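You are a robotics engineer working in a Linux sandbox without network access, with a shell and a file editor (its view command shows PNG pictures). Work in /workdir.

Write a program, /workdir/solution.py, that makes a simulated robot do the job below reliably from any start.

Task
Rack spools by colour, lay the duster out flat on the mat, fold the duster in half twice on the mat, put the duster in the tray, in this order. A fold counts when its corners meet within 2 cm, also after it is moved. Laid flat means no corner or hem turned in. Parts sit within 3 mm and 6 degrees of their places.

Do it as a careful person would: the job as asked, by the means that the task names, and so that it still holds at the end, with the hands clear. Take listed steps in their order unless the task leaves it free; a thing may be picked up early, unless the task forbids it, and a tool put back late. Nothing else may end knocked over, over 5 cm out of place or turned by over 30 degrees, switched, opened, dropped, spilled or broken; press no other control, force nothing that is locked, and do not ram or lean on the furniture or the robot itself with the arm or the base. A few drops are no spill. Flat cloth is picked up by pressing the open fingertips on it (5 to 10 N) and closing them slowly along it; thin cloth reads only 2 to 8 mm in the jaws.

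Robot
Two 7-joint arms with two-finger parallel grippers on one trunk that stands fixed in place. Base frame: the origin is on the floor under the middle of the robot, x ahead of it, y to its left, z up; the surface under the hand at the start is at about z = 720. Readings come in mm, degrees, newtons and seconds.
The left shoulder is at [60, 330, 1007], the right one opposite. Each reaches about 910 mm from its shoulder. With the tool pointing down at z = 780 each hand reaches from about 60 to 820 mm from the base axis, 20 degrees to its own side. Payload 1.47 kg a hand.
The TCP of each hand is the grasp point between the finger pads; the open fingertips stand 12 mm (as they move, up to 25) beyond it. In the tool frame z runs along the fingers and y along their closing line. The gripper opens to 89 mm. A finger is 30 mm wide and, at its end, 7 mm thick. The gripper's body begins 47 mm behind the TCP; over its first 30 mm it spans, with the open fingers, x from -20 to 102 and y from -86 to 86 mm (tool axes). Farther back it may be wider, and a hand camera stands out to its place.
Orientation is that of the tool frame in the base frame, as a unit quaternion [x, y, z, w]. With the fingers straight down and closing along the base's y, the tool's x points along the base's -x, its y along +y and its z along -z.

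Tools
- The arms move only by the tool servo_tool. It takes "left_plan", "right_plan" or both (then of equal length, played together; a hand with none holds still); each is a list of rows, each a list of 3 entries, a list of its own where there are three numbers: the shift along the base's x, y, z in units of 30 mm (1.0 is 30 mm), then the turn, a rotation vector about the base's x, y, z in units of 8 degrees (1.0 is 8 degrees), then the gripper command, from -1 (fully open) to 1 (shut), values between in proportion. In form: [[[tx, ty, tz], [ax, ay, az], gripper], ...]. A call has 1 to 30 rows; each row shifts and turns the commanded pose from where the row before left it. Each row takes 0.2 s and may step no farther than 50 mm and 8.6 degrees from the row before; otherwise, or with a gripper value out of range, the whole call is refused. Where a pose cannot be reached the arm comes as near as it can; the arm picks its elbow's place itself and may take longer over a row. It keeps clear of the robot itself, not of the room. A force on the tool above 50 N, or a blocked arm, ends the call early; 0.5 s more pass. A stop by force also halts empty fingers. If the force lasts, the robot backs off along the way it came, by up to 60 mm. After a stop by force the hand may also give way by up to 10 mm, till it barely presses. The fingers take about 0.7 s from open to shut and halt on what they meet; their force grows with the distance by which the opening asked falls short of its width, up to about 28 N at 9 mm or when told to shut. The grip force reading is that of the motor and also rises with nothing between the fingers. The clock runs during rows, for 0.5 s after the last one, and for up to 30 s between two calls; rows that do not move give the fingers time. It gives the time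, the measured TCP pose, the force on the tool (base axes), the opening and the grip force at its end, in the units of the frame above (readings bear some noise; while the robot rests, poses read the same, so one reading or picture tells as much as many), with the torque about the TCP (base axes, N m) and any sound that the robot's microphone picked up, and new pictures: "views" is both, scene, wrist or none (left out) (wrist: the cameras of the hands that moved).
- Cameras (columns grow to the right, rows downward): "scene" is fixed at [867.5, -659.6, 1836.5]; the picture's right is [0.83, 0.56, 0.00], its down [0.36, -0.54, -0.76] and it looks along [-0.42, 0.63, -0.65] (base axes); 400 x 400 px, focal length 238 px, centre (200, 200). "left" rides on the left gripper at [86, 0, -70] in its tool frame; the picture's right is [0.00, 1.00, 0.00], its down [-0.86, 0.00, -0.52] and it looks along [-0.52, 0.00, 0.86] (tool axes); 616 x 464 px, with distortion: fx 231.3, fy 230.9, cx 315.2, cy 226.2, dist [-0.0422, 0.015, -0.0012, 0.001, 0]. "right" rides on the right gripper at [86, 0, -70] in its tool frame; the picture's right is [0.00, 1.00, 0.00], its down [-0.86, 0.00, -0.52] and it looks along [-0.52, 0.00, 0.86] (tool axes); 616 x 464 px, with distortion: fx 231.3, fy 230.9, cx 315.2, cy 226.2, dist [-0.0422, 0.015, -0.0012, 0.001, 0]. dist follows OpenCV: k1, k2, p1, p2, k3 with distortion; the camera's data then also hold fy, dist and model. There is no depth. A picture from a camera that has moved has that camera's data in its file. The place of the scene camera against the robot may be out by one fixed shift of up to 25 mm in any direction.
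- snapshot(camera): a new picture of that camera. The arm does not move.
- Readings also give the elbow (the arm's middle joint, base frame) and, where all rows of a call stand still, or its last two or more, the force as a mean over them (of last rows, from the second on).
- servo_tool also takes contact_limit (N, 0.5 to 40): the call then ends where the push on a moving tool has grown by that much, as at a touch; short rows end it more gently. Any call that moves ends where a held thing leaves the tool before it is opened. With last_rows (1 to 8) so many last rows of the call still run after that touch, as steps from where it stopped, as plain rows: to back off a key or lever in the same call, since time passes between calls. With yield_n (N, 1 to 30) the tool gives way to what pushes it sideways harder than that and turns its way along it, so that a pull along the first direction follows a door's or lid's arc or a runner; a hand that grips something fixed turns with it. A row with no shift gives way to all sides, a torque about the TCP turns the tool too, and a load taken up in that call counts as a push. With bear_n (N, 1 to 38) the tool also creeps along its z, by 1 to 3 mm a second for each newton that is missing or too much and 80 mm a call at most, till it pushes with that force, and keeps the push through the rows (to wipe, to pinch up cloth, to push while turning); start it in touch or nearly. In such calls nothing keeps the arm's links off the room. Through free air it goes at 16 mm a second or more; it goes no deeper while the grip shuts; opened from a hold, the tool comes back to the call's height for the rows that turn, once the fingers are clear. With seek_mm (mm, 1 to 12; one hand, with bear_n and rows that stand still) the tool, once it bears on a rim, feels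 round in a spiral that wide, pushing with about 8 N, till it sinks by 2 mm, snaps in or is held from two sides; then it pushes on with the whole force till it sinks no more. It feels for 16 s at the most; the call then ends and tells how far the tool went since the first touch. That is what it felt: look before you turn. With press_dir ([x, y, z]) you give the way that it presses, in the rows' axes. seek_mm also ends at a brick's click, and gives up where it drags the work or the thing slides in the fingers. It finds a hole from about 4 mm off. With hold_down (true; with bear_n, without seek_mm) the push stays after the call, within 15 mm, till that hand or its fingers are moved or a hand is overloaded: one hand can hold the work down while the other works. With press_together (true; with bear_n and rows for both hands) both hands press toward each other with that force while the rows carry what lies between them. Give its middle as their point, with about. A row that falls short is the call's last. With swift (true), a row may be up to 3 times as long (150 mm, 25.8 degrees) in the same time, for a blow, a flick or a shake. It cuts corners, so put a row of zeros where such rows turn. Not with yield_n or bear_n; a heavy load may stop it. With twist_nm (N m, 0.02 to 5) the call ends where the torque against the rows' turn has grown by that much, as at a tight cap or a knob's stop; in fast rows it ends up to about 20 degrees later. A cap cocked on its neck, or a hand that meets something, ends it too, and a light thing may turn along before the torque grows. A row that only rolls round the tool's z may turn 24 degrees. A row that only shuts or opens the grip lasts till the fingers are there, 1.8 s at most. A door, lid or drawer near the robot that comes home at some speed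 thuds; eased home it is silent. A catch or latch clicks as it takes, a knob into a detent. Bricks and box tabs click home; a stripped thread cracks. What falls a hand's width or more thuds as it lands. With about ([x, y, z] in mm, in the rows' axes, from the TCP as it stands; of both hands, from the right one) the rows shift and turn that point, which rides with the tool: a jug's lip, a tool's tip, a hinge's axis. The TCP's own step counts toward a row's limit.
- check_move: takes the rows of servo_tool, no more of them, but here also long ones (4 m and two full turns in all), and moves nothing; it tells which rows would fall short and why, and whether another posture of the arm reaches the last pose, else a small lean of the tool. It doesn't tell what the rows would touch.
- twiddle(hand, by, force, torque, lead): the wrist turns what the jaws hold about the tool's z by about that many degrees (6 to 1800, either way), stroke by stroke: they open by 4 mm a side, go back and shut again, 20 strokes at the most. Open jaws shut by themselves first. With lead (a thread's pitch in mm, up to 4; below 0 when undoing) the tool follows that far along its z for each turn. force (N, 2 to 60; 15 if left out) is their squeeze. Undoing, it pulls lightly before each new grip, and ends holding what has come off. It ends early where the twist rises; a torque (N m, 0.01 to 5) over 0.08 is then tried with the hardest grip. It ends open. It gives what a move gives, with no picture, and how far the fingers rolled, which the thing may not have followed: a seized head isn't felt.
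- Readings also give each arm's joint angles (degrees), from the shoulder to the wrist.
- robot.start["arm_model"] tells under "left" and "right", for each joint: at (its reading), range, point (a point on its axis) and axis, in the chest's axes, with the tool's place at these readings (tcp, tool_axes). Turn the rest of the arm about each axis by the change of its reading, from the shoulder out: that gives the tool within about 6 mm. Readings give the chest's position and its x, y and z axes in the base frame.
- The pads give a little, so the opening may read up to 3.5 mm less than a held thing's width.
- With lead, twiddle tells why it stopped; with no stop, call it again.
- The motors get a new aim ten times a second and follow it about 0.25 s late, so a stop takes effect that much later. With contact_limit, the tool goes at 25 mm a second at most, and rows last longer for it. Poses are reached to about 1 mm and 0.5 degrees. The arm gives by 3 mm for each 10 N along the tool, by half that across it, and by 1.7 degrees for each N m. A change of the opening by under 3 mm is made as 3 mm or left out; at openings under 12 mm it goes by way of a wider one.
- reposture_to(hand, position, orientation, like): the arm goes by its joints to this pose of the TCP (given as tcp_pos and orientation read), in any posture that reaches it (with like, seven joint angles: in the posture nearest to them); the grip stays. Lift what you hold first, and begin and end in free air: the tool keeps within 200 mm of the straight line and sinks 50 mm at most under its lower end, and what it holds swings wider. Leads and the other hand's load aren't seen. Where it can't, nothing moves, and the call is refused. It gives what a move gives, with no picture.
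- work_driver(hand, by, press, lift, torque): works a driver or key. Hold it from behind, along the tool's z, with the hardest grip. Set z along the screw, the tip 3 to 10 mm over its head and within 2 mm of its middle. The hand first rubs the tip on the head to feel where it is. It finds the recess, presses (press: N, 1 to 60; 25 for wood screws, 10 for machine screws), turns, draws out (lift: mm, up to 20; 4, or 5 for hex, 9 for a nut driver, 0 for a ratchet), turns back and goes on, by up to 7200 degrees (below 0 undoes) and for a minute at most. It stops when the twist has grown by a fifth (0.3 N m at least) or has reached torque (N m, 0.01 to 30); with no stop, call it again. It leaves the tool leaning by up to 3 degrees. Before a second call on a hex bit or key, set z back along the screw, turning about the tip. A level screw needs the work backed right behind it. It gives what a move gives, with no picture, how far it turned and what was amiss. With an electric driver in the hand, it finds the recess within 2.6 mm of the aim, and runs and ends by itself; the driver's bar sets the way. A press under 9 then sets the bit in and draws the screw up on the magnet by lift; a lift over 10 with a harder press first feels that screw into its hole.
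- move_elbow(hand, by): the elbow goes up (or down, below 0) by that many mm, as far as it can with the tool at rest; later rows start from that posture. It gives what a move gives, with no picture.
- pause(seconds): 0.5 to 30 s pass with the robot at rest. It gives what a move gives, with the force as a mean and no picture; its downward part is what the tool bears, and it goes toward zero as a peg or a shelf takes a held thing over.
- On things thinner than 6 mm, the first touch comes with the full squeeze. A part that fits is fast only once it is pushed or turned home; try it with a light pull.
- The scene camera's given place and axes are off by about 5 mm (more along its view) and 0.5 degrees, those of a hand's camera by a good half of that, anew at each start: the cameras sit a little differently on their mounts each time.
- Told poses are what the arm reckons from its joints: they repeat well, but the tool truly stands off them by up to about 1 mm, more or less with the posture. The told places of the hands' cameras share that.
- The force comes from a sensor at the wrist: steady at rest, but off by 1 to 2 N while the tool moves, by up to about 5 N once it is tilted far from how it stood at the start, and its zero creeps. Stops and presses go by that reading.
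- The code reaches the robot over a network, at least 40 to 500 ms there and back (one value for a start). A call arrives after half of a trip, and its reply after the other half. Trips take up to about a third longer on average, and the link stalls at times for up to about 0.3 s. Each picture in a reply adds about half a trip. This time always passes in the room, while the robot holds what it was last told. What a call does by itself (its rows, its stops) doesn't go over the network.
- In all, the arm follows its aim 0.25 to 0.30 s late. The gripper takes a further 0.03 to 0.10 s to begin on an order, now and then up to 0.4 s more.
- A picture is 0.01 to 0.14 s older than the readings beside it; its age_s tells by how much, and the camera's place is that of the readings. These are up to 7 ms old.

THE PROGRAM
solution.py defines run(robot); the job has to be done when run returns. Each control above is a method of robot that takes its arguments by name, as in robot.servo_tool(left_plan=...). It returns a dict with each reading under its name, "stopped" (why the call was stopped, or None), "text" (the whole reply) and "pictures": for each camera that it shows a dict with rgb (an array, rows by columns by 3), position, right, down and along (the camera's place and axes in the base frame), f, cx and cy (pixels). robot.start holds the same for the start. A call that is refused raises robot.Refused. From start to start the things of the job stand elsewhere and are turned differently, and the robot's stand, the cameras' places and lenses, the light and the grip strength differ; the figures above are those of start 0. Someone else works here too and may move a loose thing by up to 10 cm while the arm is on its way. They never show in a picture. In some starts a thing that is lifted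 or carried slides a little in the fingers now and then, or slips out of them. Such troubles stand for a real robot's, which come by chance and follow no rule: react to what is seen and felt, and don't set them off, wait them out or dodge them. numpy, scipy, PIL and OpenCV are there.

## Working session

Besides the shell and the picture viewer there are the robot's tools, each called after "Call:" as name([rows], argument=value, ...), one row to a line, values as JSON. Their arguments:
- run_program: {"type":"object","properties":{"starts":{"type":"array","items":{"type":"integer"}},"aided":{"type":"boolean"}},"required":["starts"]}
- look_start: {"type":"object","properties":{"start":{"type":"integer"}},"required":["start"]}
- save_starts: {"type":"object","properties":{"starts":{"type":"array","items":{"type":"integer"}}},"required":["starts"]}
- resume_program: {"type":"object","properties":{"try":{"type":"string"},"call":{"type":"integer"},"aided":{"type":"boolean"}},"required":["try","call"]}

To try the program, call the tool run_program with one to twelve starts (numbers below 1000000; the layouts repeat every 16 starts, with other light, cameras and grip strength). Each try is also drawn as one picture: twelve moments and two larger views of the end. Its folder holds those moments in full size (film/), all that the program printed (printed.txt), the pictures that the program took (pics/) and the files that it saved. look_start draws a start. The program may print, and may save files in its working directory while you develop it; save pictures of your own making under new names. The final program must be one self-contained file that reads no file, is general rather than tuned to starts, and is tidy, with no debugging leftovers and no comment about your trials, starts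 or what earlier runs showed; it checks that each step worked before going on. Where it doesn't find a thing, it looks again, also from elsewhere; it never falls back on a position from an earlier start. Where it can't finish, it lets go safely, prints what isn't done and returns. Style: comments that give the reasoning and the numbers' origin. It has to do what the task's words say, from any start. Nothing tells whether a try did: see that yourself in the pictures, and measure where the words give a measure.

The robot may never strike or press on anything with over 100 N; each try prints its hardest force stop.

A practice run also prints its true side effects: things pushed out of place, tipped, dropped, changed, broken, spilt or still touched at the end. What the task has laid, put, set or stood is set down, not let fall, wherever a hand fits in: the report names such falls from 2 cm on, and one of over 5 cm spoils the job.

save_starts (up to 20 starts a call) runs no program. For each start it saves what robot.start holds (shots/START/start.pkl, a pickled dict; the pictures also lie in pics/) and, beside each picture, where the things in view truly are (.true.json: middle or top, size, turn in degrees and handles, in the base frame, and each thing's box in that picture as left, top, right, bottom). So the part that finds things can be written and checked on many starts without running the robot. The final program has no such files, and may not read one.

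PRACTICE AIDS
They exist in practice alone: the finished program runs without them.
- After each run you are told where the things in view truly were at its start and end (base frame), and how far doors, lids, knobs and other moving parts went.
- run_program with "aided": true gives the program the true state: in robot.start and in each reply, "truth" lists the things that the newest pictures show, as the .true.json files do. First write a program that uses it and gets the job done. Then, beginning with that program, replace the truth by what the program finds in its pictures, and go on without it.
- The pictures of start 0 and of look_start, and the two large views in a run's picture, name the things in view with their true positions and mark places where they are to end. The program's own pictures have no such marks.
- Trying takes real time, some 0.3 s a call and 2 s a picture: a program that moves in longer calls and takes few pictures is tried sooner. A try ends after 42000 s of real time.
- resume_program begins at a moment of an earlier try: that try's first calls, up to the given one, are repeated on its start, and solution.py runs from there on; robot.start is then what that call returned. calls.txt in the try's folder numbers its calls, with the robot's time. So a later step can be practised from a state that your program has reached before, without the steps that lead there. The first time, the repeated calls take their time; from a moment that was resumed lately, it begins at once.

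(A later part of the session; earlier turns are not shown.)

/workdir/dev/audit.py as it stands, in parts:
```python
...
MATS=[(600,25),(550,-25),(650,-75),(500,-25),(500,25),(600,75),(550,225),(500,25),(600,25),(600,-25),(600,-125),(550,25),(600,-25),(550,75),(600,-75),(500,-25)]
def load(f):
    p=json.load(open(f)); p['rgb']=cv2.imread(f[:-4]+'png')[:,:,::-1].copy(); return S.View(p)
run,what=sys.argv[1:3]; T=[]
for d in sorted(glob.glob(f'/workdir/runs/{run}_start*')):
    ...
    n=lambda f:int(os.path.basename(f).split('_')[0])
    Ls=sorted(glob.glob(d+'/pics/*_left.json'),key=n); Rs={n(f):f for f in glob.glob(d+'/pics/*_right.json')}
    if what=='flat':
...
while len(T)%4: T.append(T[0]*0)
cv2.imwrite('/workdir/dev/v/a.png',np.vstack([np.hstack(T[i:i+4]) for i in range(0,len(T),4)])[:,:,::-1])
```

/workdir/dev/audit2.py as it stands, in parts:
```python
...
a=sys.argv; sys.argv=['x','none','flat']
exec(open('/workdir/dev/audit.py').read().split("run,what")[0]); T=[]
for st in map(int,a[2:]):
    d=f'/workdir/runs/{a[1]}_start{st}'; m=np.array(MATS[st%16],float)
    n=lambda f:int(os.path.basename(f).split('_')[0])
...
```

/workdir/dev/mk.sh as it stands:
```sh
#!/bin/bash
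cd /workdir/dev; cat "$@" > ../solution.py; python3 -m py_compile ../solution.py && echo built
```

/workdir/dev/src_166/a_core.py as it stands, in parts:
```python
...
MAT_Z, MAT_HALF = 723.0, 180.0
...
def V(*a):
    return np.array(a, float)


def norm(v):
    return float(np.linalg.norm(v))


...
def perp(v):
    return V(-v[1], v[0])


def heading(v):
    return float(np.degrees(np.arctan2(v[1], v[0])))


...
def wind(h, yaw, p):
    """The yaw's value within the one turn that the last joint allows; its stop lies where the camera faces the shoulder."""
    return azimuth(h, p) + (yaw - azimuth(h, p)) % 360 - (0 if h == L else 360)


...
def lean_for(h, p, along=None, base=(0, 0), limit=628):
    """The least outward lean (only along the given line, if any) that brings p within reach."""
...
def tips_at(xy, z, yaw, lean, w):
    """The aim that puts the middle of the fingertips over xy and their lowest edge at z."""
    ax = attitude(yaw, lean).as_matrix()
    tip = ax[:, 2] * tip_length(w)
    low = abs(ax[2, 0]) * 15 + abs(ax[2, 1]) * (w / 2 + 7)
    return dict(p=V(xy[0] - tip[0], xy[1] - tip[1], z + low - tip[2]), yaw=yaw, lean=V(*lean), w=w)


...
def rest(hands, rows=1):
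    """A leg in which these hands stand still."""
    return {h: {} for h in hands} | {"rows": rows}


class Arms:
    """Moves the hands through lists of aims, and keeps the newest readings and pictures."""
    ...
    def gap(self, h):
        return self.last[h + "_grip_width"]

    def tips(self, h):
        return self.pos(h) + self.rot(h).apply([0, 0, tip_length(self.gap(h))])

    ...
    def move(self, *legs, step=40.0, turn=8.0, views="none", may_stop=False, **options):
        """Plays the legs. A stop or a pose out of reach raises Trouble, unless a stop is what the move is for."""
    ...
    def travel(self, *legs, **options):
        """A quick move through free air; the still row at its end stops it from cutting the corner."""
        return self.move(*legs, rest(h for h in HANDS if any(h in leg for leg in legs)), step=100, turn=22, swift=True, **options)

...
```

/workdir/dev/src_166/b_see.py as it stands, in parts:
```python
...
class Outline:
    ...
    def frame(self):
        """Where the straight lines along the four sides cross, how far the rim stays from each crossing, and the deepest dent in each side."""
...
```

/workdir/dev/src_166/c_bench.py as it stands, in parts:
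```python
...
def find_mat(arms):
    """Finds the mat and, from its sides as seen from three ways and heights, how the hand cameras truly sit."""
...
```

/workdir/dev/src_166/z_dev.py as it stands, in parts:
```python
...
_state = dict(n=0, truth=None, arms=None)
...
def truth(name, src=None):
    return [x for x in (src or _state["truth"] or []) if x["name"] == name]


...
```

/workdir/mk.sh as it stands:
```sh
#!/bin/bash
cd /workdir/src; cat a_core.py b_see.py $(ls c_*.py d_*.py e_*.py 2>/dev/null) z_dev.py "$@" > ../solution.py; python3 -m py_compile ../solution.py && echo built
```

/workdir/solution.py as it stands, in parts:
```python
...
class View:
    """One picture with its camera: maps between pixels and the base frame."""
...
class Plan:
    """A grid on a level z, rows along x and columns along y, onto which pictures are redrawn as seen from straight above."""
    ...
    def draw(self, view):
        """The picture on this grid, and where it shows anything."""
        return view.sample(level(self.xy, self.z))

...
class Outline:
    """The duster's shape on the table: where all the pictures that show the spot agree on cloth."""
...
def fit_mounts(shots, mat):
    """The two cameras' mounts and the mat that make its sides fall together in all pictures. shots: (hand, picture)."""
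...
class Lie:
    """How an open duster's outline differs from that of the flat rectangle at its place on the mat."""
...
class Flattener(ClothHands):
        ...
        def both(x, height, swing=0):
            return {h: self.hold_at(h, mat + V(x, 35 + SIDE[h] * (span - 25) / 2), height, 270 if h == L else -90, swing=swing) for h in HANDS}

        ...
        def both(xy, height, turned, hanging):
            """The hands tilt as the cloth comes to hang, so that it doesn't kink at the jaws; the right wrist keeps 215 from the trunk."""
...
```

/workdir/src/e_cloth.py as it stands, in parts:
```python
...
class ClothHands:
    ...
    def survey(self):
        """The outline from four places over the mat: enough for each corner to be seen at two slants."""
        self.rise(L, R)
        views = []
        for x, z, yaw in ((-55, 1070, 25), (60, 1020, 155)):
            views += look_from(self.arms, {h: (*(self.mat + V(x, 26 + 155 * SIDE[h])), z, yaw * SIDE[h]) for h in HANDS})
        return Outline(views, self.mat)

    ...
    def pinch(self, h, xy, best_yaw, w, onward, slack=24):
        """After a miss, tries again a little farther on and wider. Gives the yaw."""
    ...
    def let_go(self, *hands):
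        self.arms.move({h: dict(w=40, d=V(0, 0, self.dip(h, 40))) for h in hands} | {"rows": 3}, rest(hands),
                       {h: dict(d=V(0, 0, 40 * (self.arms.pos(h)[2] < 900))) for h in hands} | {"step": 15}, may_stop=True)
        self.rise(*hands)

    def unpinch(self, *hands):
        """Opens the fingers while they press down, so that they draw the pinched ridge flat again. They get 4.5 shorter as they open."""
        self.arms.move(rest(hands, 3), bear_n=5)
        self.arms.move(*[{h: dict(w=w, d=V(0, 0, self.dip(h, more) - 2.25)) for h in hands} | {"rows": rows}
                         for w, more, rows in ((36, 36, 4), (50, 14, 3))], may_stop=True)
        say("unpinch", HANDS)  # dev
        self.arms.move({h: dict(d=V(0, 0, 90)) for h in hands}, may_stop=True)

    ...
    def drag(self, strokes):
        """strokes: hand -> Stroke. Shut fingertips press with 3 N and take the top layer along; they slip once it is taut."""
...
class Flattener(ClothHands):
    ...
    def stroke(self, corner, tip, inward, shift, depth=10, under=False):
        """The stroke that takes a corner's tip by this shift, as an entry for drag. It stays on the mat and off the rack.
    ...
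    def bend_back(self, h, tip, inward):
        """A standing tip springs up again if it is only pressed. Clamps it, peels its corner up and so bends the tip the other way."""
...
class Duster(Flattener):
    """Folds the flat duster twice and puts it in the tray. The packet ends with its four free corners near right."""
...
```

```bash
cd /workdir && cp solution.py dev/solution_169.py && cp -r src dev/src_169 && cat > dev/audit3.py <<'E'
# audit3.py RUN START: first and last survey of each smoothing spell, with the Lie figures
import sys
a=sys.argv
exec(open('/workdir/dev/audit.py').read().split("run,what")[0]); T=[]
st=int(a[2]); d=f'/workdir/runs/{a[1]}_start{st}'; m=np.array(MATS[st%16],float)
n=lambda f:int(os.path.basename(f).split('_')[0])
def pic(f):
    p=json.load(open(f)); p['rgb']=cv2.imread(f[:-4]+'png')[:,:,::-1].copy(); return p
Ls={n(f):f for f in glob.glob(d+'/pics/*_left.json')}; Rs={n(f):f for f in glob.glob(d+'/pics/*_right.json')}
allk=sorted(set(Ls)|set(Rs)); both=[k for k in allk if k in Ls and k in Rs]
shots=[(h,pic(D[k])) for k in both[1:4] for h,D in (('left',Ls),('right',Rs))]
mount,mat=S.fit_mounts(shots,np.r_[m,0,180])
spells=[]; prev=False
for k in allk:
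    if k<=both[3]: continue
    if k in both:
        if not prev: spells.append([])
        spells[-1].append(k)
    prev=k in both
def views(k): return [S.View(pic(Ls[k]),mount['left']),S.View(pic(Rs[k]),mount['right'])]
sel=[int(x) for x in a[3:]]
for j,sp in enumerate(spells):
    pairs=list(zip(sp[::2],sp[1::2]))
    if sel and j not in sel: continue
    for i,(k0,k1) in enumerate(pairs):
        if not sel and 0<i<len(pairs)-1: continue
        vs=views(k0)+views(k1); txt=''
        try:
            o=S.Outline(vs,mat[:2]); l=S.Lie(o,mat[:2]); I=lambda x:np.round(x).astype(int).tolist()
            print(j,i,k1,'lack',I(l.lack),'dent',I(l.dents),'gap',I(l.gaps),'lift',I(l.lifts),'ang',I(l.angles),'on',int(l.on_mat),'f',round(l.fault,1),'st',I(l.standing),'bl',I(l.blunt)); txt=f' f{l.fault:.0f}'
        except Exception as e: print(j,i,e)
        pl=S.Plan(m+(0,15),(200,200),724,1.8); im,ok=pl.draw(vs[2])
        im=np.where((ok&(pl.xy[...,1]>m[1]+15))[...,None],im,pl.draw(vs[3])[0])[::-1,::-1].copy()
        cv2.putText(im,f'{j}.{i} c{k1}'+txt,(3,14),0,.5,(255,255,255),1); T.append(im)
while len(T)%6: T.append(T[0]*0)
cv2.imwrite('/workdir/dev/v/a.png',np.vstack([np.hstack(T[i:i+6]) for i in range(0,len(T),6)])[:,:,::-1])
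E
python3 dev/audit3.py 169 214 | tr -d ','
```

```text
0 0 179 lack [37 43 -1 1] dent [10 15 13 11] gap [10 1 17 14] lift [7 1 3 5] ang [131 55 129 104] on 1 f 21.5 st [] bl []
0 5 223 lack [2 1 -2 -5] dent [2 4 2 1] gap [3 0 2 1] lift [6 1 7 7] ang [127 102 111 115] on 1 f 3.8 st [] bl []
1 0 406 lack [45 33 8 -3] dent [11 11 35 9] gap [13 2 36 11] lift [13 5 8 5] ang [142 47 128 104] on 1 f 34.9 st [] bl []
1 6 455 lack [15 -1 4 7] dent [3 15 2 3] gap [2 2 21 1] lift [9 3 1 5] ang [124 85 128 110] on 0 f 18.9 st [] bl [2]
2 0 533 lack [19 34 -4 -15] dent [3 8 10 17] gap [18 2 5 18] lift [8 18 2 2] ang [157 118 109 104] on 1 f 17.2 st [] bl [0]
2 7 591 lack [3 11 12 2] dent [2 2 1 12] gap [16 1 1 1] lift [4 9 0 4] ang [132 116 105 105] on 0 f 13.8 st [] bl [0]
3 0 629 lack [19 34 -6 -12] dent [8 10 10 6] gap [21 2 10 9] lift [8 17 0 2] ang [150 73 106 103] on 1 f 18.8 st [1] bl [0]
3 6 678 lack [4 14 14 -1] dent [4 3 2 10] gap [16 1 2 1] lift [2 3 -1 4] ang [131 97 109 104] on 0 f 13.9 st [] bl [0]
4 0 753 lack [37 54 9 -13] dent [10 12 17 9] gap [26 3 16 14] lift [6 12 -2 1] ang [154 54 105 104] on 1 f 27.1 st [] bl [0]
4 5 794 lack [5 13 17 -4] dent [1 3 1 10] gap [17 2 1 1] lift [3 2 -1 3] ang [134 96 106 102] on 1 f 14.6 st [] bl [0]
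5 0 878 lack [32 40 10 -4] dent [11 15 39 10] gap [22 6 35 12] lift [8 17 7 1] ang [156 70 161 106] on 1 f 38.6 st [] bl [0 2]
5 9 953 lack [4 16 15 3] dent [8 3 5 1] gap [17 3 5 2] lift [5 6 3 4] ang [133 117 128 103] on 0 f 14.6 st [] bl [0]
6 0 989 lack [9 26 4 -8] dent [10 6 10 6] gap [21 4 10 9] lift [9 20 -1 2] ang [154 73 112 106] on 1 f 19.1 st [1] bl [0]
6 8 1048 lack [5 18 18 2] dent [12 3 3 2] gap [17 3 3 1] lift [5 5 -1 3] ang [132 108 108 101] on 0 f 15.0 st [] bl [0]
7 0 1123 lack [30 41 -1 -11] dent [13 12 18 8] gap [23 5 21 12] lift [10 7 0 2] ang [158 66 105 103] on 0 f 20.9 st [] bl [0]
7 8 1186 lack [8 18 17 -3] dent [2 2 1 10] gap [18 3 1 0] lift [6 6 0 4] ang [141 95 106 99] on 1 f 15.8 st [] bl [0]
8 0 1223 lack [5 23 4 -10] dent [10 12 7 7] gap [20 3 2 8] lift [7 3 3 1] ang [157 87 124 99] on 0 f 18.4 st [] bl [0]
8 7 1281 lack [9 16 19 -6] dent [10 2 2 2] gap [18 2 1 1] lift [7 8 4 5] ang [142 97 109 103] on 0 f 16.3 st [0] bl [0]
9 0 1352 lack [59 56 -14 1] dent [15 12 25 18] gap [9 1 28 23] lift [-1 5 4 4] ang [109 54 135 104] on 1 f 29.3 st [] bl []
9 7 1410 lack [-3 16 27 -5] dent [3 13 11 1] gap [4 7 18 0] lift [0 3 2 5] ang [98 99 119 109] on 0 f 16.1 st [] bl [2]
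10 0 1487 lack [44 33 -6 3] dent [16 16 39 12] gap [20 4 40 15] lift [12 14 9 2] ang [166 51 163 106] on 1 f 39.5 st [] bl [0 2]
10 5 1527 lack [13 -2 2 13] dent [2 2 1 9] gap [13 0 5 1] lift [7 9 -1 4] ang [131 109 118 105] on 1 f 11.4 st [] bl [0]
11 0 1565 lack [21 16 1 -6] dent [4 13 23 16] gap [22 2 30 6] lift [9 7 6 0] ang [156 54 143 95] on 1 f 27.8 st [] bl [0]
11 5 1605 lack [7 12 17 -4] dent [12 2 2 2] gap [19 2 4 1] lift [6 9 0 4] ang [143 95 124 98] on 1 f 16.7 st [] bl [0]
12 0 1676 lack [47 45 -3 2] dent [19 13 40 12] gap [19 3 39 17] lift [11 9 6 1] ang [171 50 155 107] on 1 f 40.3 st [] bl [0 2]
12 5 1717 lack [10 0 -2 -1] dent [3 3 2 15] gap [19 2 7 1] lift [3 6 0 2] ang [124 97 124 107] on 1 f 17.1 st [] bl [0]
```

View /workdir/dev/v/a.png

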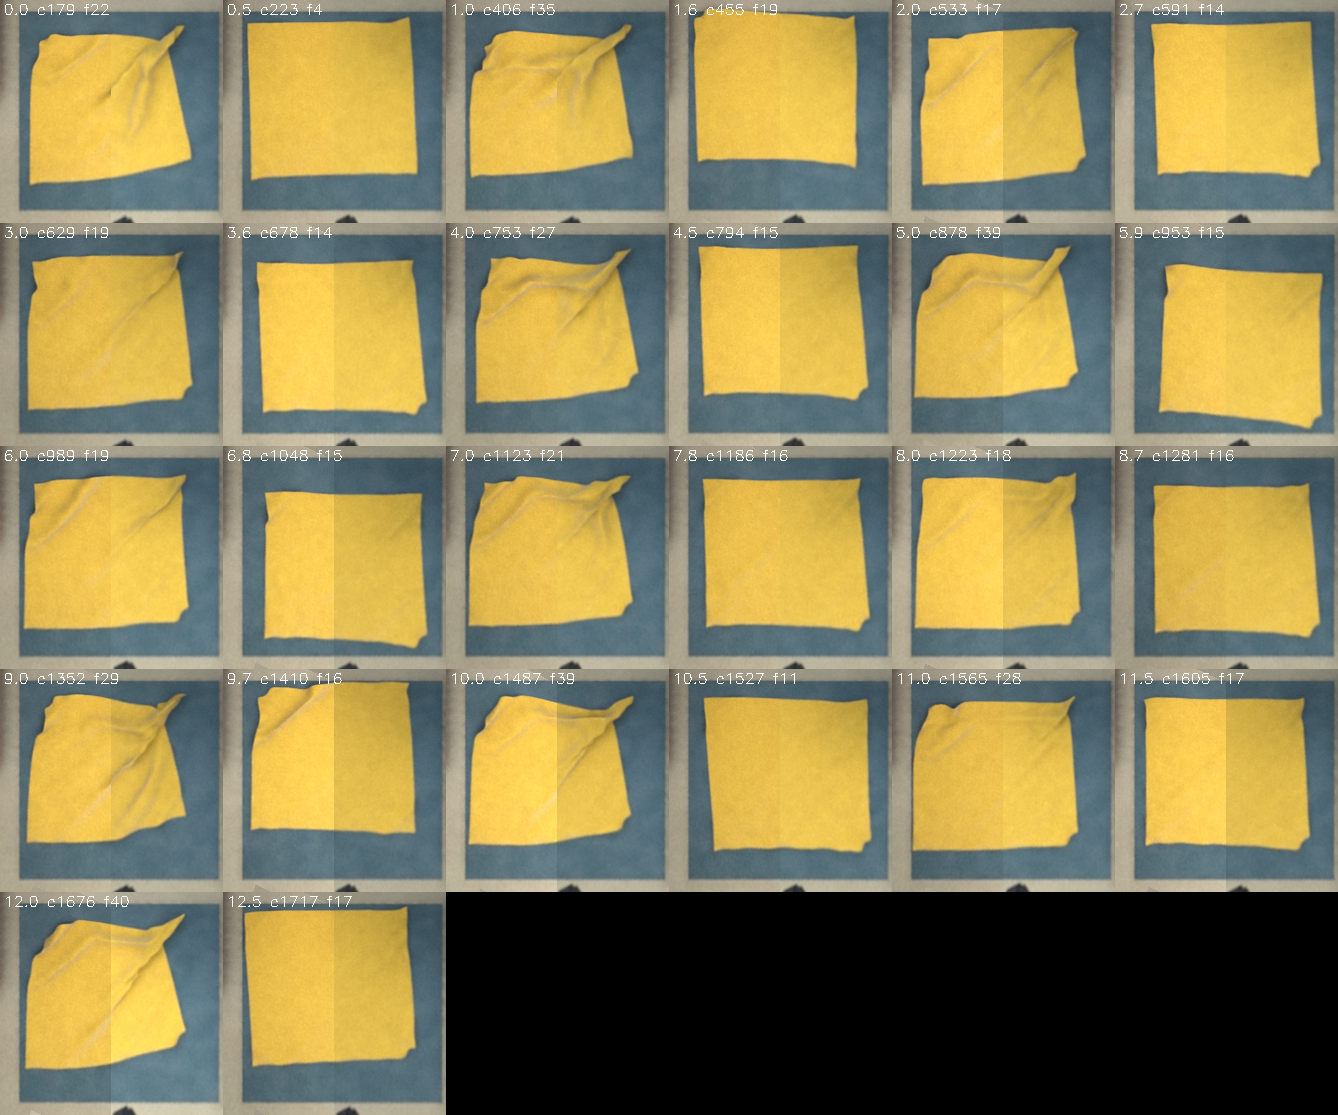

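```bash
cd /workdir && python3 dev/audit3.py 169 228 | tr -d ',' | cut -c1-150 && cp dev/v/a.png dev/v/b.png && python3 dev/audit3.py 169 215 >/dev/null && cp dev/v/a.png dev/v/c.png && python3 dev/audit3.py 166 208 > /dev/null && python3 -c "
import cv2,numpy as np
cv2.imwrite('dev/v/a.png',np.vstack([cv2.imread(f'dev/v/{k}.png') for k in 'bca']))"
```

```text
0 0 170 lack [79 16 -20 26] dent [24 13 14 21] gap [24 4 22 18] lift [21 21 -1 -1] ang [163 91 98 121] on 1 f 39.7 st [] bl [0]
0 14 294 lack [2 -9 -1 16] dent [5 3 3 10] gap [4 7 2 1] lift [7 -3 -1 -1] ang [117 123 103 105] on 0 f 10.1 st [] bl []
1 0 332 lack [1 10 3 -1] dent [4 5 6 5] gap [6 2 6 5] lift [6 2 -1 -1] ang [118 99 105 112] on 1 f 8.4 st [] bl []
1 4 367 lack [-3 -1 1 -4] dent [2 4 4 2] gap [3 0 5 3] lift [6 2 0 -1] ang [120 108 114 107] on 1 f 4.3 st [] bl []
2 0 498 lack [9 11 8 -1] dent [11 8 15 4] gap [4 11 22 8] lift [2 21 2 -1] ang [120 98 139 121] on 1 f 20.2 st [1] bl [2]
2 5 538 lack [-1 1 -5 0] dent [2 1 2 1] gap [0 0 1 3] lift [2 -2 0 -1] ang [109 105 104 118] on 1 f 1.8 st [] bl []
3 0 663 lack [25 31 -10 -4] dent [3 18 8 11] gap [8 2 23 15] lift [-1 6 0 4] ang [117 73 125 117] on 1 f 21.0 st [] bl []
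3 8 729 lack [2 2 4 -8] dent [1 18 14 2] gap [5 0 28 1] lift [-1 -1 2 1] ang [115 101 132 98] on 1 f 25.8 st [] bl [2]
4 0 765 lack [3 8 3 -6] dent [3 5 37 4] gap [5 1 35 5] lift [0 1 8 1] ang [109 103 153 100] on 0 f 37.0 st [] bl [2]
4 6 817 lack [-7 5 5 -9] dent [1 3 8 2] gap [4 3 13 3] lift [-1 -1 0 1] ang [115 105 131 102] on 1 f 11.0 st [] bl [2]
5 0 888 lack [25 31 -5 -5] dent [5 10 35 11] gap [6 6 38 14] lift [-1 8 11 0] ang [107 71 164 98] on 0 f 36.1 st [] bl [2]
5 8 956 lack [0 23 1 -18] dent [2 13 23 2] gap [6 2 33 12] lift [-1 1 12 0] ang [119 94 120 98] on 1 f 30.6 st [] bl [2]
6 0 991 lack [8 19 5 -11] dent [3 3 34 4] gap [6 0 34 11] lift [0 0 5 -2] ang [111 94 179 97] on 0 f 33.7 st [] bl [2]
6 9 1067 lack [-22 52 36 -35] dent [3 15 24 4] gap [8 17 8 29] lift [-1 0 0 -1] ang [116 96 114 99] on 0 f 44.5 st [] bl []
7 0 1138 lack [30 29 -2 0] dent [5 15 23 10] gap [13 3 32 10] lift [-1 10 2 -1] ang [121 67 125 113] on 1 f 30.5 st [] bl []
7 4 1172 lack [5 1 0 -4] dent [4 5 5 4] gap [7 1 7 1] lift [0 8 -1 -1] ang [112 118 112 114] on 1 f 5.4 st [] bl []
8 0 1285 lack [12 7 21 -3] dent [3 3 22 3] gap [5 7 17 4] lift [-1 5 -1 -1] ang [133 117 118 103] on 1 f 21.8 st [] bl []
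8 9 1359 lack [-1 26 27 -11] dent [2 15 28 1] gap [3 4 22 11] lift [-1 -1 1 -1] ang [128 104 120 103] on 1 f 28.2 st [] bl []
9 0 1394 lack [12 34 26 33] dent [4 31 14 3] gap [2 3 35 3] lift [1 1 9 2] ang [111 103 175 96] on 1 f 32.5 st [] bl [2]
9 9 1470 lack [-28 63 76 -20] dent [1 32 22 4] gap [1 25 15 22] lift [-1 -1 0 -1] ang [112 110 103 109] on 1 f 51.1 st [] bl []
10 0 1551 lack [7 10 6 -2] dent [2 6 29 5] gap [7 6 34 6] lift [5 3 11 -1] ang [125 91 167 114] on 1 f 31.6 st [] bl [2]
10 6 1600 lack [-4 2 -3 -1] dent [1 4 2 2] gap [3 0 0 2] lift [6 -1 0 -1] ang [118 102 111 116] on 1 f 4.4 st [] bl []
```

View /workdir/dev/v/a.png

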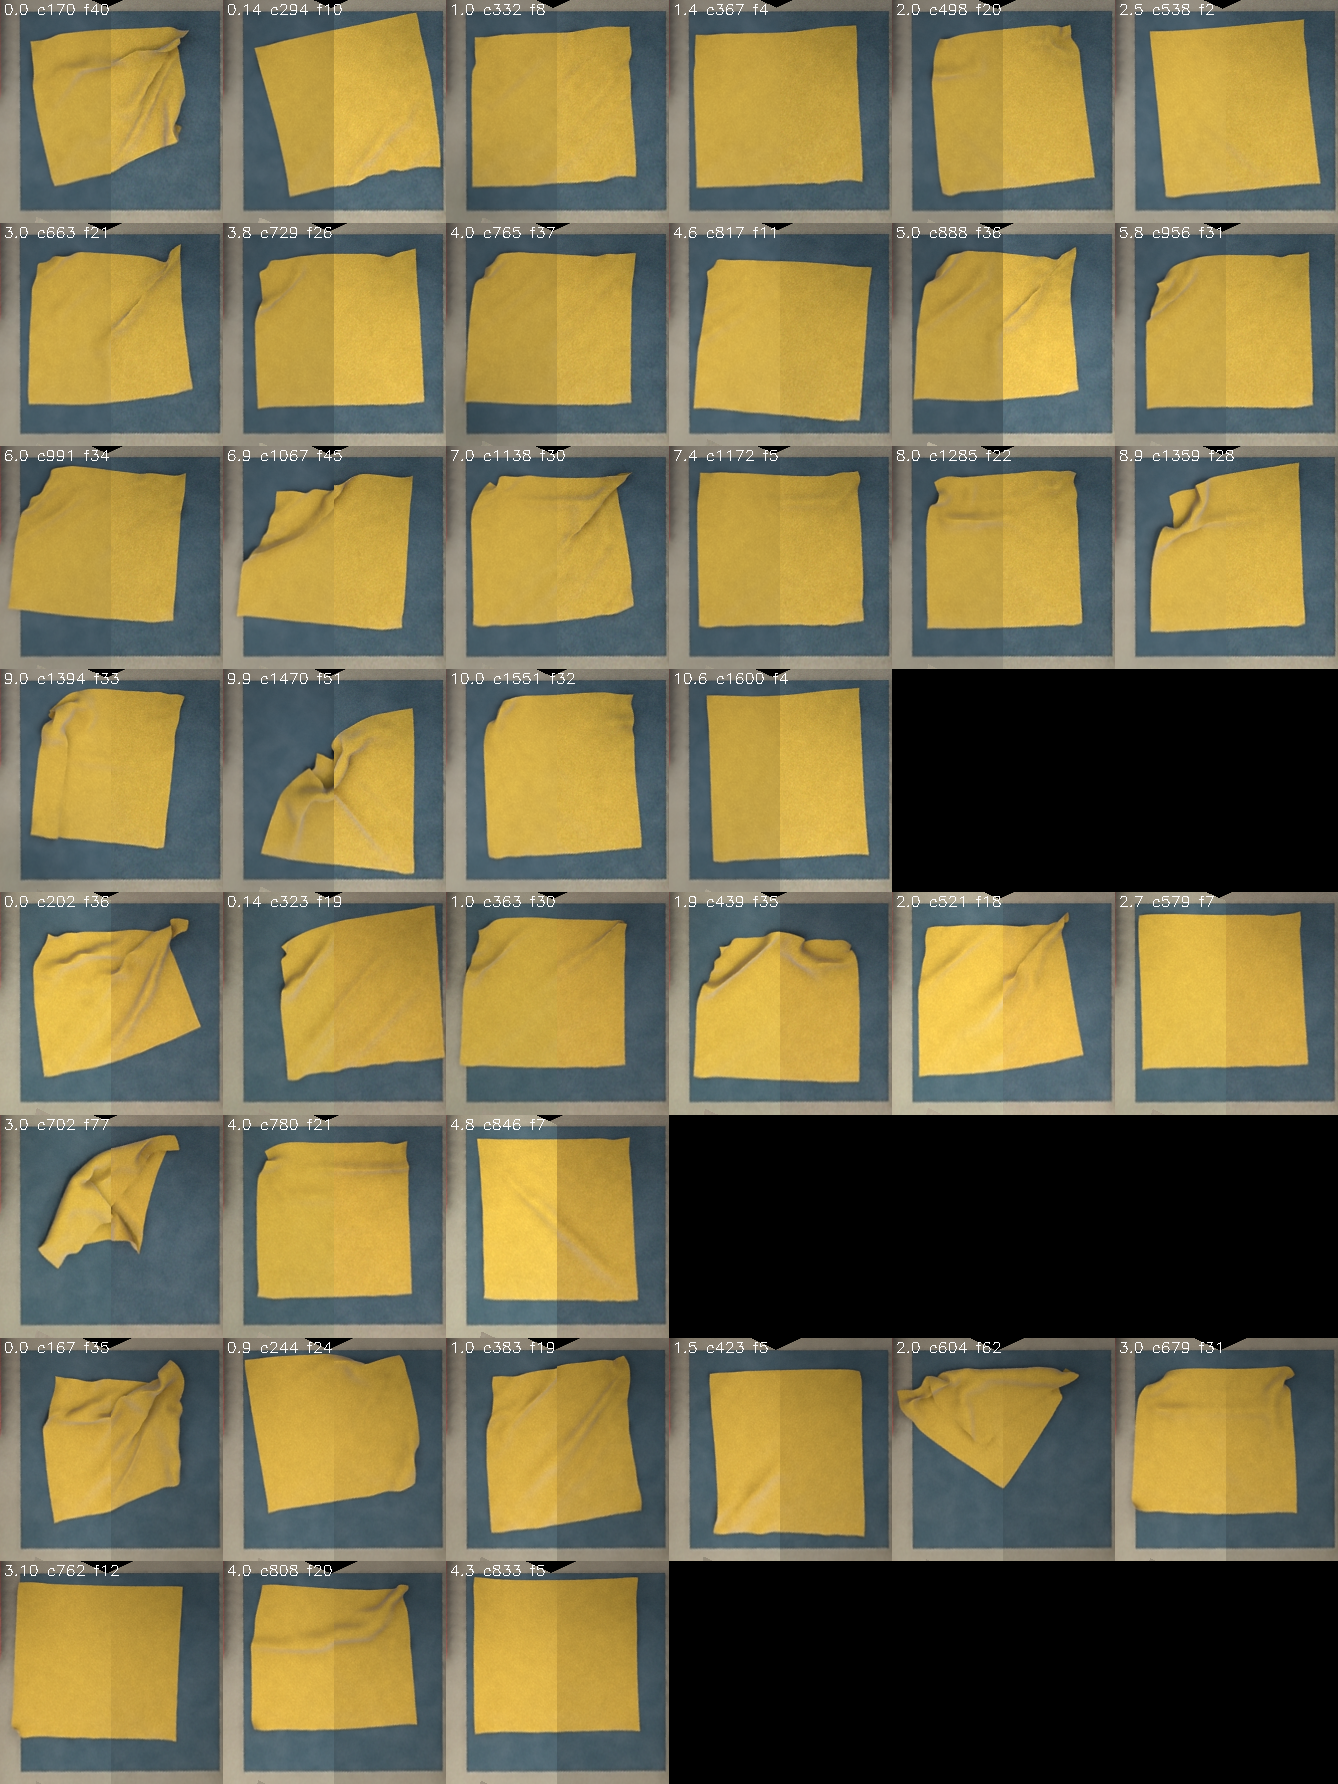

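```bash
cd /workdir && sed -e 's/pl=S.Plan(m+(0,15),(200,200),724,1.8); im,ok=pl.draw(vs\[2\])/ci=int(np.argmax(l.gaps)); pl=S.Plan(l.frame[ci]+l.inward(ci)*35,55,724,0.5); im,ok=pl.draw(vs[2])/' dev/audit3.py > dev/audit4.py && python3 dev/audit4.py 169 214 1 2 10 | tr -d ',' ; python3 - <<'E'
import glob,os
d='/workdir/runs/169_start214'
print(sorted({os.path.basename(f)[:-5] for f in glob.glob(d+'/pics/4[0-5]*.json')}))
L=open(d+'/calls.txt').read().split('\n')
t=[float(l.split()[1]) for l in L if l]
print([(i+1,round(t[i]-t[i-1],1)) for i in range(345,420)])
E
```

```text
1 0 406 lack [45 33 8 -3] dent [11 11 35 9] gap [13 2 36 11] lift [13 5 8 5] ang [142 47 128 104] on 1 f 34.9 st [] bl []
1 1 414 lack [11 0 3 5] dent [2 3 8 2] gap [3 3 15 1] lift [10 7 2 5] ang [129 87 134 107] on 1 f 13.2 st [] bl [2]
1 2 424 lack [-2 4 33 4] dent [2 13 19 2] gap [3 11 20 1] lift [9 8 2 5] ang [118 88 125 112] on 1 f 18.7 st [] bl []
1 3 432 lack [13 3 0 5] dent [2 12 2 2] gap [3 2 17 1] lift [10 3 3 5] ang [124 90 129 108] on 0 f 15.3 st [] bl [2]
1 4 440 lack [-4 4 35 4] dent [2 14 23 2] gap [3 12 25 0] lift [9 3 3 4] ang [126 93 130 106] on 0 f 23.4 st [] bl []
1 5 449 lack [15 -1 3 8] dent [2 13 1 3] gap [2 2 19 0] lift [9 3 7 5] ang [128 89 141 109] on 0 f 16.8 st [2] bl [2]
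1 6 455 lack [15 -1 4 7] dent [3 15 2 3] gap [2 2 21 1] lift [9 3 1 5] ang [124 85 128 110] on 0 f 18.9 st [] bl [2]
2 0 533 lack [19 34 -4 -15] dent [3 8 10 17] gap [18 2 5 18] lift [8 18 2 2] ang [157 118 109 104] on 1 f 17.2 st [] bl [0]
2 1 542 lack [2 5 8 -5] dent [6 2 1 2] gap [17 1 1 0] lift [7 14 2 3] ang [143 128 106 100] on 0 f 15.2 st [0 1] bl [0]
2 2 550 lack [7 4 3 0] dent [5 3 1 2] gap [15 5 1 2] lift [7 20 2 2] ang [143 145 105 105] on 0 f 13.3 st [0 1] bl [0]
2 3 558 lack [6 3 9 5] dent [8 3 2 1] gap [14 2 2 1] lift [5 18 2 4] ang [144 128 103 102] on 0 f 11.6 st [1] bl [0]
2 4 567 lack [29 3 -4 6] dent [11 3 1 10] gap [16 3 2 11] lift [3 16 1 3] ang [141 132 106 104] on 0 f 20.2 st [] bl []
2 5 575 lack [-1 -4 0 -2] dent [14 2 1 1] gap [19 1 1 1] lift [5 9 1 3] ang [132 115 110 105] on 1 f 16.5 st [] bl [0]
2 6 583 lack [42 -5 -20 -4] dent [22 3 1 17] gap [24 2 1 20] lift [3 8 2 3] ang [139 115 107 103] on 1 f 22.4 st [] bl [0]
2 7 591 lack [3 11 12 2] dent [2 2 1 12] gap [16 1 1 1] lift [4 9 0 4] ang [132 116 105 105] on 0 f 13.8 st [] bl [0]
10 0 1487 lack [44 33 -6 3] dent [16 16 39 12] gap [20 4 40 15] lift [12 14 9 2] ang [166 51 163 106] on 1 f 39.5 st [] bl [0 2]
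10 1 1495 lack [17 7 4 18] dent [14 5 6 6] gap [22 2 14 1] lift [12 9 8 4] ang [156 104 130 109] on 1 f 20.4 st [] bl [0]
10 2 1503 lack [3 15 11 -6] dent [3 4 2 14] gap [21 4 10 1] lift [5 10 6 3] ang [134 106 151 103] on 0 f 19.4 st [1] bl [0]
10 3 1511 lack [9 3 2 8] dent [3 4 2 14] gap [18 2 6 2] lift [2 9 0 3] ang [120 110 123 108] on 0 f 16.3 st [] bl [0]
10 4 1519 lack [42 2 -15 12] dent [17 4 2 14] gap [19 1 6 15] lift [2 9 -1 3] ang [131 107 124 108] on 0 f 21.0 st [] bl []
10 5 1527 lack [13 -2 2 13] dent [2 2 1 9] gap [13 0 5 1] lift [7 9 -1 4] ang [131 109 118 105] on 1 f 11.4 st [] bl [0]
['405_left', '405_right', '406_left', '406_right', '413_left', '413_right', '414_left', '414_right', '422_left', '422_right', '424_left', '424_right', '431_left', '431_right', '432_left', '432_right', '439_left', '439_right', '440_left', '440_right', '448_left', '448_right', '449_left', '449_right', '454_left', '454_right', '455_left', '455_right']
[(346, 5.2), (347, 1.1), (348, 1.3), (349, 2.1), (350, 2.0), (351, 3.5), (352, 3.2), (353, 2.8), (354, 1.0), (355, 2.1), (356, 1.3), (357, 3.0), (358, 1.4), (359, 3.2), (360, 3.3), (361, 2.3), (362, 1.0), (363, 1.7), (364, 1.3), (365, 2.3), (366, 1.2), (367, 3.1), (368, 3.5), (369, 3.1), (370, 2.8), (371, 1.1), (372, 2.0), (373, 1.3), (374, 2.3), (375, 1.4), (376, 2.9), (377, 3.2), (378, 2.3), (379, 1.1), (380, 1.7), (381, 1.2), (382, 2.3), (383, 1.4), (384, 3.0), (385, 3.3), (386, 2.8), (387, 1.1), (388, 2.0), (389, 1.3), (390, 2.6), (391, 2.1), (392, 3.6), (393, 3.2), (394, 2.4), (395, 1.1), (396, 3.8), (397, 2.8), (398, 3.1), (399, 4.0), (400, 1.7), (401, 1.1), (402, 2.4), (403, 3.2), (404, 1.8), (405, 1.8), (406, 2.3), (407, 2.2), (408, 2.4), (409, 2.3), (410, 2.4), (411, 2.1), (412, 1.0), (413, 1.1), (414, 1.0), (415, 1.1),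 (416, 1.1), (417, 1.0), (418, 2.3), (419, 2.2), (420, 2.4)]
```

View /workdir/dev/v/a.png

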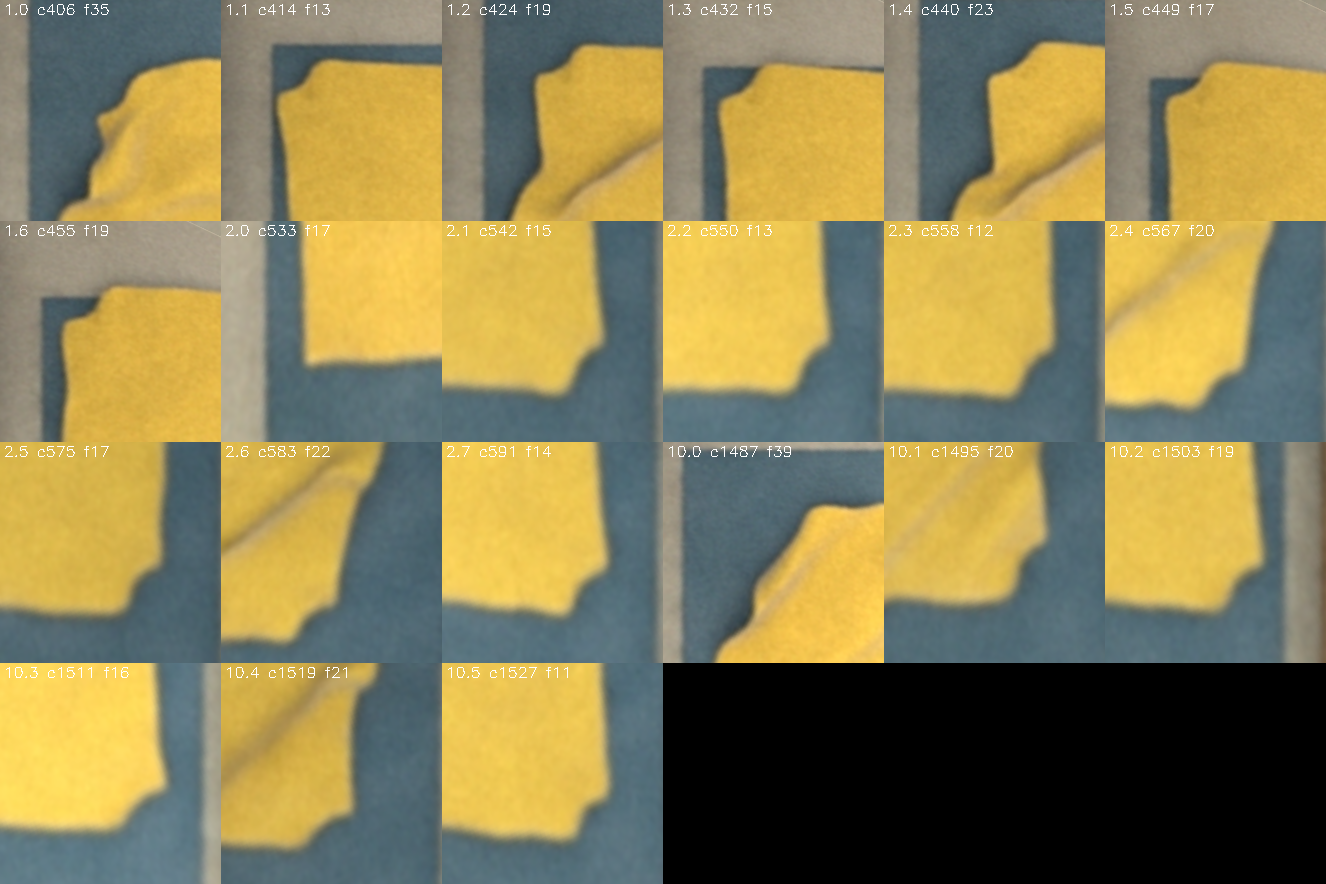

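```bash
cd /workdir && cat > src/r12.py <<'E'


def run(robot):
    arms = Arms(robot)
    _state["arms"] = arms
    mat = find_mat(arms)
    d = Duster(arms, mat)
    d.tray = V(mat[0] + 130, mat[1] + 325, 0)
    arms.rack = [V(mat[0] + dx, mat[1] - 230, 790) for dx in (-150, 160)]

    def look(tag):
        o = d.survey()
        lie = Lie(o, d.mat)
        t = truth("duster")[0]["own_corners"]
        c = V(*min(t, key=lambda c: norm(V(*c[:2]) - lie.frame[2])))
        notch = min(o.rim, key=lambda q: abs((q - lie.frame[2]) @ perp(lie.inward(2))) + 0.1 * norm(q - lie.frame[2]))
        print(tag, "gap", lie.gaps.round(), "lift", lie.lifts[2].round(), "ang", lie.angles[2].round(), "fault", round(lie.fault, 1),
              "notch", round(norm(notch - lie.frame[2])), "tip in", ((c[:2] - notch) @ np.c_[lie.inward(2), perp(lie.inward(2))]).round(), c[2])
        return lie, notch, lie.inward(2), (c[:2] - notch) @ lie.inward(2) < 4

    def land(xy, yaw, force):
        lean = lean_for(L, V(*xy, 750), limit=630)
        arms.travel({L: tips_at(xy, MAT_Z + 90, yaw, lean, 0)})
        arms.move({L: tips_at(xy, MAT_Z + 25, yaw, lean, 0)})
        arms.move({L: tips_at(xy, MAT_Z + 2, yaw, lean, 0)}, step=5, contact_limit=12, may_stop=True)
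        arms.move(rest([L], 4), bear_n=force)

    lie, notch, inward, ok = look("start")
    for name, *a in PLAN:
        if name == "rub":
            depth, force, run = a
            land(notch + inward * depth, wind(L, heading(inward) - 90, notch), force)
            arms.move({L: dict(d=V(*inward * run, 0))}, step=4, bear_n=force, may_stop=True)
            arms.move({L: dict(d=V(0, 0, 90))})
        if name == "spread":
            land(notch + inward * a[0], wind(L, heading(inward), notch), 5)
            d.unpinch(L)
        if name == "pinch":
            d.pinch(L, notch + inward * a[0], heading(inward), a[1], inward * 4)
            arms.move({L: dict(d=V(0, 0, 8))})
            d.let_go(L)
        lie, notch, inward, ok = look(f"{name} {a}")
        if ok:
            break
E
echo 'PLAN=[("spread",6),("pinch",6,50),("rub",6,6,25),("rub",4,3,-30),("rub",-12,4,35)]' > src/_p.py; ./mk.sh r12.py _p.py
```

```text
built
```

Call:
resume_program(try="169_start214", call=360, aided=true)

```text
start 214: the program crashed; ended at 950 s after 6 calls; force stops 0; side effects: none; picture: runs/170_start214/film.png
truly, at the start (base frame, mm): spool middle [538.0, -297.0, 746.0], turned 76.0 degrees; spool middle [386.0, -131.0, 746.0], turned 117.0 degrees; spool middle [701.0, -138.0, 746.0], turned -4.0 degrees; spool middle [538.0, -93.0, 746.0], turned -4.0 degrees; spool middle [434.0, -238.0, 746.0], turned 172.0 degrees; spool middle [615.0, -104.0, 746.0], turned -5.0 degrees; duster middle [411.0, 517.0, 736.0], its own corners [[448.0, 635.0, 721.0], [405.0, 545.0, 721.0], [372.0, 500.0, 722.0], [468.0, 520.0, 721.0]], 27% lying open; mat top [550.0, 225.0, 723.0], turned -90.0 degrees; duster tray top [680.0, 550.0, 724.0], turned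 -90.0 degrees; spool rack middle [555.0, -5.0, 749.0], turned -90.0 degrees; tray middle [680.0, 550.0, 731.0], turned -90.0 degrees
truly, at the end (base frame, mm): spool middle [399.0, -4.0, 764.0], turned 75.0 degrees; spool middle [461.0, -4.0, 764.0], turned 117.0 degrees; spool middle [523.0, -5.0, 764.0], turned -4.0 degrees; spool middle [585.0, -5.0, 764.0], turned -5.0 degrees; spool middle [647.0, -5.0, 764.0], turned 168.0 degrees; spool middle [709.0, -5.0, 764.0], turned -10.0 degrees; duster middle [585.0, 248.0, 724.0], its own corners [[448.0, 382.0, 730.0], [452.0, 98.0, 735.0], [720.0, 114.0, 731.0], [703.0, 385.0, 723.0]], 96% lying open; mat top [550.0, 225.0, 723.0], turned -90.0 degrees; duster tray top [680.0, 550.0, 724.0], turned -90.0 degrees; spool rack middle [555.0, -5.0, 749.0], turned -90.0 degrees
Traceback (most recent call last):
  File "solution.py", line 1854, in run
    mat = find_mat(arms)
  File "solution.py", line 574, in find_mat
    raise Trouble("the mat is not in sight")
<run_path>.Trouble: the mat is not in sight
```

```bash
cd /workdir && python3 - <<'E' > src/_m.py
import sys
sys.argv=['x','169','214']
exec(open('/workdir/dev/audit3.py').read().split("spells=[]")[0])
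print('MOUNT=',{h:np.round(v,3).tolist() for h,v in mount.items()}); print('MAT=V(*',np.round(mat,2).tolist(),')')
E
sed -i 's/    mat = find_mat(arms)/    mat, arms.mount = MAT, {h: V(*v) for h, v in MOUNT.items()}/' src/r12.py; cat src/_m.py; ./mk.sh r12.py _p.py _m.py
```

```text
MOUNT= {'left': [-0.422, 1.163, 3.393, 0.212, -0.371, -0.015], 'right': [-0.088, -0.694, 0.972, 0.247, 0.141, 0.115]}
MAT=V(* [549.95, 225.61, -0.06, 180.16] )
built
```

Call:
resume_program(try="169_start214", call=360, aided=true)

```text
start 214: the program ran to its end; ended at 1043 s after 47 calls; force stops 0; side effects: none; picture: runs/171_start214/film.png
truly, at the start (base frame, mm): spool middle [538.0, -297.0, 746.0], turned 76.0 degrees; spool middle [386.0, -131.0, 746.0], turned 117.0 degrees; spool middle [701.0, -138.0, 746.0], turned -4.0 degrees; spool middle [538.0, -93.0, 746.0], turned -4.0 degrees; spool middle [434.0, -238.0, 746.0], turned 172.0 degrees; spool middle [615.0, -104.0, 746.0], turned -5.0 degrees; duster middle [411.0, 517.0, 736.0], its own corners [[448.0, 635.0, 721.0], [405.0, 545.0, 721.0], [372.0, 500.0, 722.0], [468.0, 520.0, 721.0]], 27% lying open; mat top [550.0, 225.0, 723.0], turned -90.0 degrees; duster tray top [680.0, 550.0, 724.0], turned -90.0 degrees; spool rack middle [555.0, -5.0, 749.0], turned -90.0 degrees; tray middle [680.0, 550.0, 731.0], turned -90.0 degrees
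truly, at the end (base frame, mm): spool middle [399.0, -4.0, 764.0], turned 75.0 degrees; spool middle [461.0, -4.0, 764.0], turned 117.0 degrees; spool middle [523.0, -5.0, 764.0], turned -4.0 degrees; spool middle [585.0, -5.0, 764.0], turned -5.0 degrees; spool middle [647.0, -5.0, 764.0], turned 168.0 degrees; spool middle [709.0, -5.0, 764.0], turned -10.0 degrees; duster middle [593.0, 259.0, 724.0], its own corners [[458.0, 390.0, 734.0], [462.0, 107.0, 735.0], [734.0, 129.0, 727.0], [700.0, 391.0, 723.0]], 96% lying open; mat top [550.0, 225.0, 723.0], turned -90.0 degrees; duster tray top [680.0, 550.0, 724.0], turned -90.0 degrees; spool rack middle [555.0, -5.0, 749.0], turned -90.0 degrees; tray middle [680.0, 550.0, 731.0], turned -90.0 degrees
start gap [ 3.  2. 15.  2.] lift 2.0 ang 128.0 fault 13.2 notch 16 tip in [ 8. -2.] 723.0
spread [6] gap [ 3.  2. 19.  1.] lift 1.0 ang 136.0 fault 17.0 notch 20 tip in [ 7. -3.] 723.0
pinch [6, 50] gap [ 5.  4. 11.  0.] lift 2.0 ang 115.0 fault 12.4 notch 11 tip in [ 6. -5.] 723.0
rub [6, 6, 25] gap [ 4.  4. 22.  1.] lift 11.0 ang 152.0 fault 22.6 notch 23 tip in [  6. -10.] 723.0
rub [4, 3, -30] gap [ 3.  2. 13.  2.] lift 6.0 ang 141.0 fault 11.6 notch 14 tip in [ 9. -3.] 723.0
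rub [-12, 4, 35] gap [ 4.  2. 24.  1.] lift 7.0 ang 140.0 fault 22.0 notch 25 tip in [ 5. -2.] 723.0
```

```bash
cd /workdir && python3 - <<'E'
s=open('src/r12.py').read()
s=s.replace('''        lie, notch, inward, ok = look(f"{name} {a}")''','''        if name == "bend":
            d.bend_back(L, notch + inward * a[0], inward)
        if name == "along":
            d.pinch(L, notch + inward * a[0], heading(inward) - a[2], a[1], inward * 2)
            print("   gap", arms.gap(L))
            arms.move({L: dict(d=V(0, 0, 8))})
            d.let_go(L)
        if name == "out":
            d.drag(d.stroke(2, notch, inward, lie.frame[2] - notch, a[0]) | d.stroke(0, lie.tips[0], lie.inward(0), -lie.inward(0) * 15))
        lie, notch, inward, ok = look(f"{name} {a}")''')
s=s.replace("        if ok:\n            break\n","")
open('src/r12.py','w').write(s)
E
echo 'PLAN=[("bend",4),("along",6,30,90),("out",10),("along",16,36,90),("out",10),("along",8,40,45),("out",10),("rub",3,20,20),("out",10)]' > src/_p.py; ./mk.sh r12.py _p.py _m.py
```

```text
built
```

Call:
resume_program(try="169_start214", call=360, aided=true)

```text
start 214: the program ran to its end; ended at 1146 s after 89 calls; force stops 0; side effects: none; picture: runs/172_start214/film.png
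truly, at the start (base frame, mm): spool middle [538.0, -297.0, 746.0], turned 76.0 degrees; spool middle [386.0, -131.0, 746.0], turned 117.0 degrees; spool middle [701.0, -138.0, 746.0], turned -4.0 degrees; spool middle [538.0, -93.0, 746.0], turned -4.0 degrees; spool middle [434.0, -238.0, 746.0], turned 172.0 degrees; spool middle [615.0, -104.0, 746.0], turned -5.0 degrees; duster middle [411.0, 517.0, 736.0], its own corners [[448.0, 635.0, 721.0], [405.0, 545.0, 721.0], [372.0, 500.0, 722.0], [468.0, 520.0, 721.0]], 27% lying open; mat top [550.0, 225.0, 723.0], turned -90.0 degrees; duster tray top [680.0, 550.0, 724.0], turned -90.0 degrees; spool rack middle [555.0, -5.0, 749.0], turned -90.0 degrees; tray middle [680.0, 550.0, 731.0], turned -90.0 degrees
truly, at the end (base frame, mm): spool middle [399.0, -4.0, 764.0], turned 75.0 degrees; spool middle [461.0, -4.0, 764.0], turned 117.0 degrees; spool middle [523.0, -5.0, 764.0], turned -4.0 degrees; spool middle [585.0, -5.0, 764.0], turned -5.0 degrees; spool middle [647.0, -5.0, 764.0], turned 168.0 degrees; spool middle [709.0, -5.0, 764.0], turned -10.0 degrees; duster middle [610.0, 275.0, 725.0], its own corners [[474.0, 408.0, 732.0], [483.0, 119.0, 736.0], [755.0, 153.0, 723.0], [701.0, 405.0, 724.0]], 94% lying open; mat top [550.0, 225.0, 723.0], turned -90.0 degrees; duster tray top [680.0, 550.0, 724.0], turned -90.0 degrees; spool rack middle [555.0, -5.0, 749.0], turned -90.0 degrees; tray middle [680.0, 550.0, 731.0], turned -90.0 degrees
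start gap [ 3.  2. 15.  2.] lift 2.0 ang 129.0 fault 13.2 notch 16 tip in [ 8. -2.] 723.0
bend [4] gap [ 3.  2. 18.  1.] lift 7.0 ang 141.0 fault 15.5 notch 18 tip in [ 8. -2.] 724.0
   gap 2.4
along [6, 30, 90] gap [ 3.  4. 21.  2.] lift 7.0 ang 150.0 fault 18.8 notch 23 tip in [ 9. -2.] 724.0
out [10] gap [ 5.  3. 18.  2.] lift 7.0 ang 141.0 fault 16.1 notch 19 tip in [7. 1.] 724.0
   gap 2.0
along [16, 36, 90] gap [ 3.  4. 36.  2.] lift 12.0 ang 140.0 fault 34.0 notch 36 tip in [10. -8.] 727.0
out [10] gap [ 5.  4. 25.  2.] lift 5.0 ang 99.0 fault 23.0 notch 31 tip in [6. 0.] 726.0
   gap 2.4
along [8, 40, 45] gap [ 7.  4. 13. 12.] lift 12.0 ang 130.0 fault 20.0 notch 15 tip in [ 11. -29.] 728.0
out [10] gap [ 6.  4. 23.  2.] lift -2.0 ang 143.0 fault 27.0 notch 25 tip in [ 12. -20.] 722.0
rub [3, 20, 20] gap [ 6.  4. 31.  3.] lift 6.0 ang 145.0 fault 28.7 notch 32 tip in [ 12. -18.] 725.0
out [10] gap [ 6.  5. 22.  3.] lift -1.0 ang 122.0 fault 23.2 notch 22 tip in [ 14. -13.] 724.0
```

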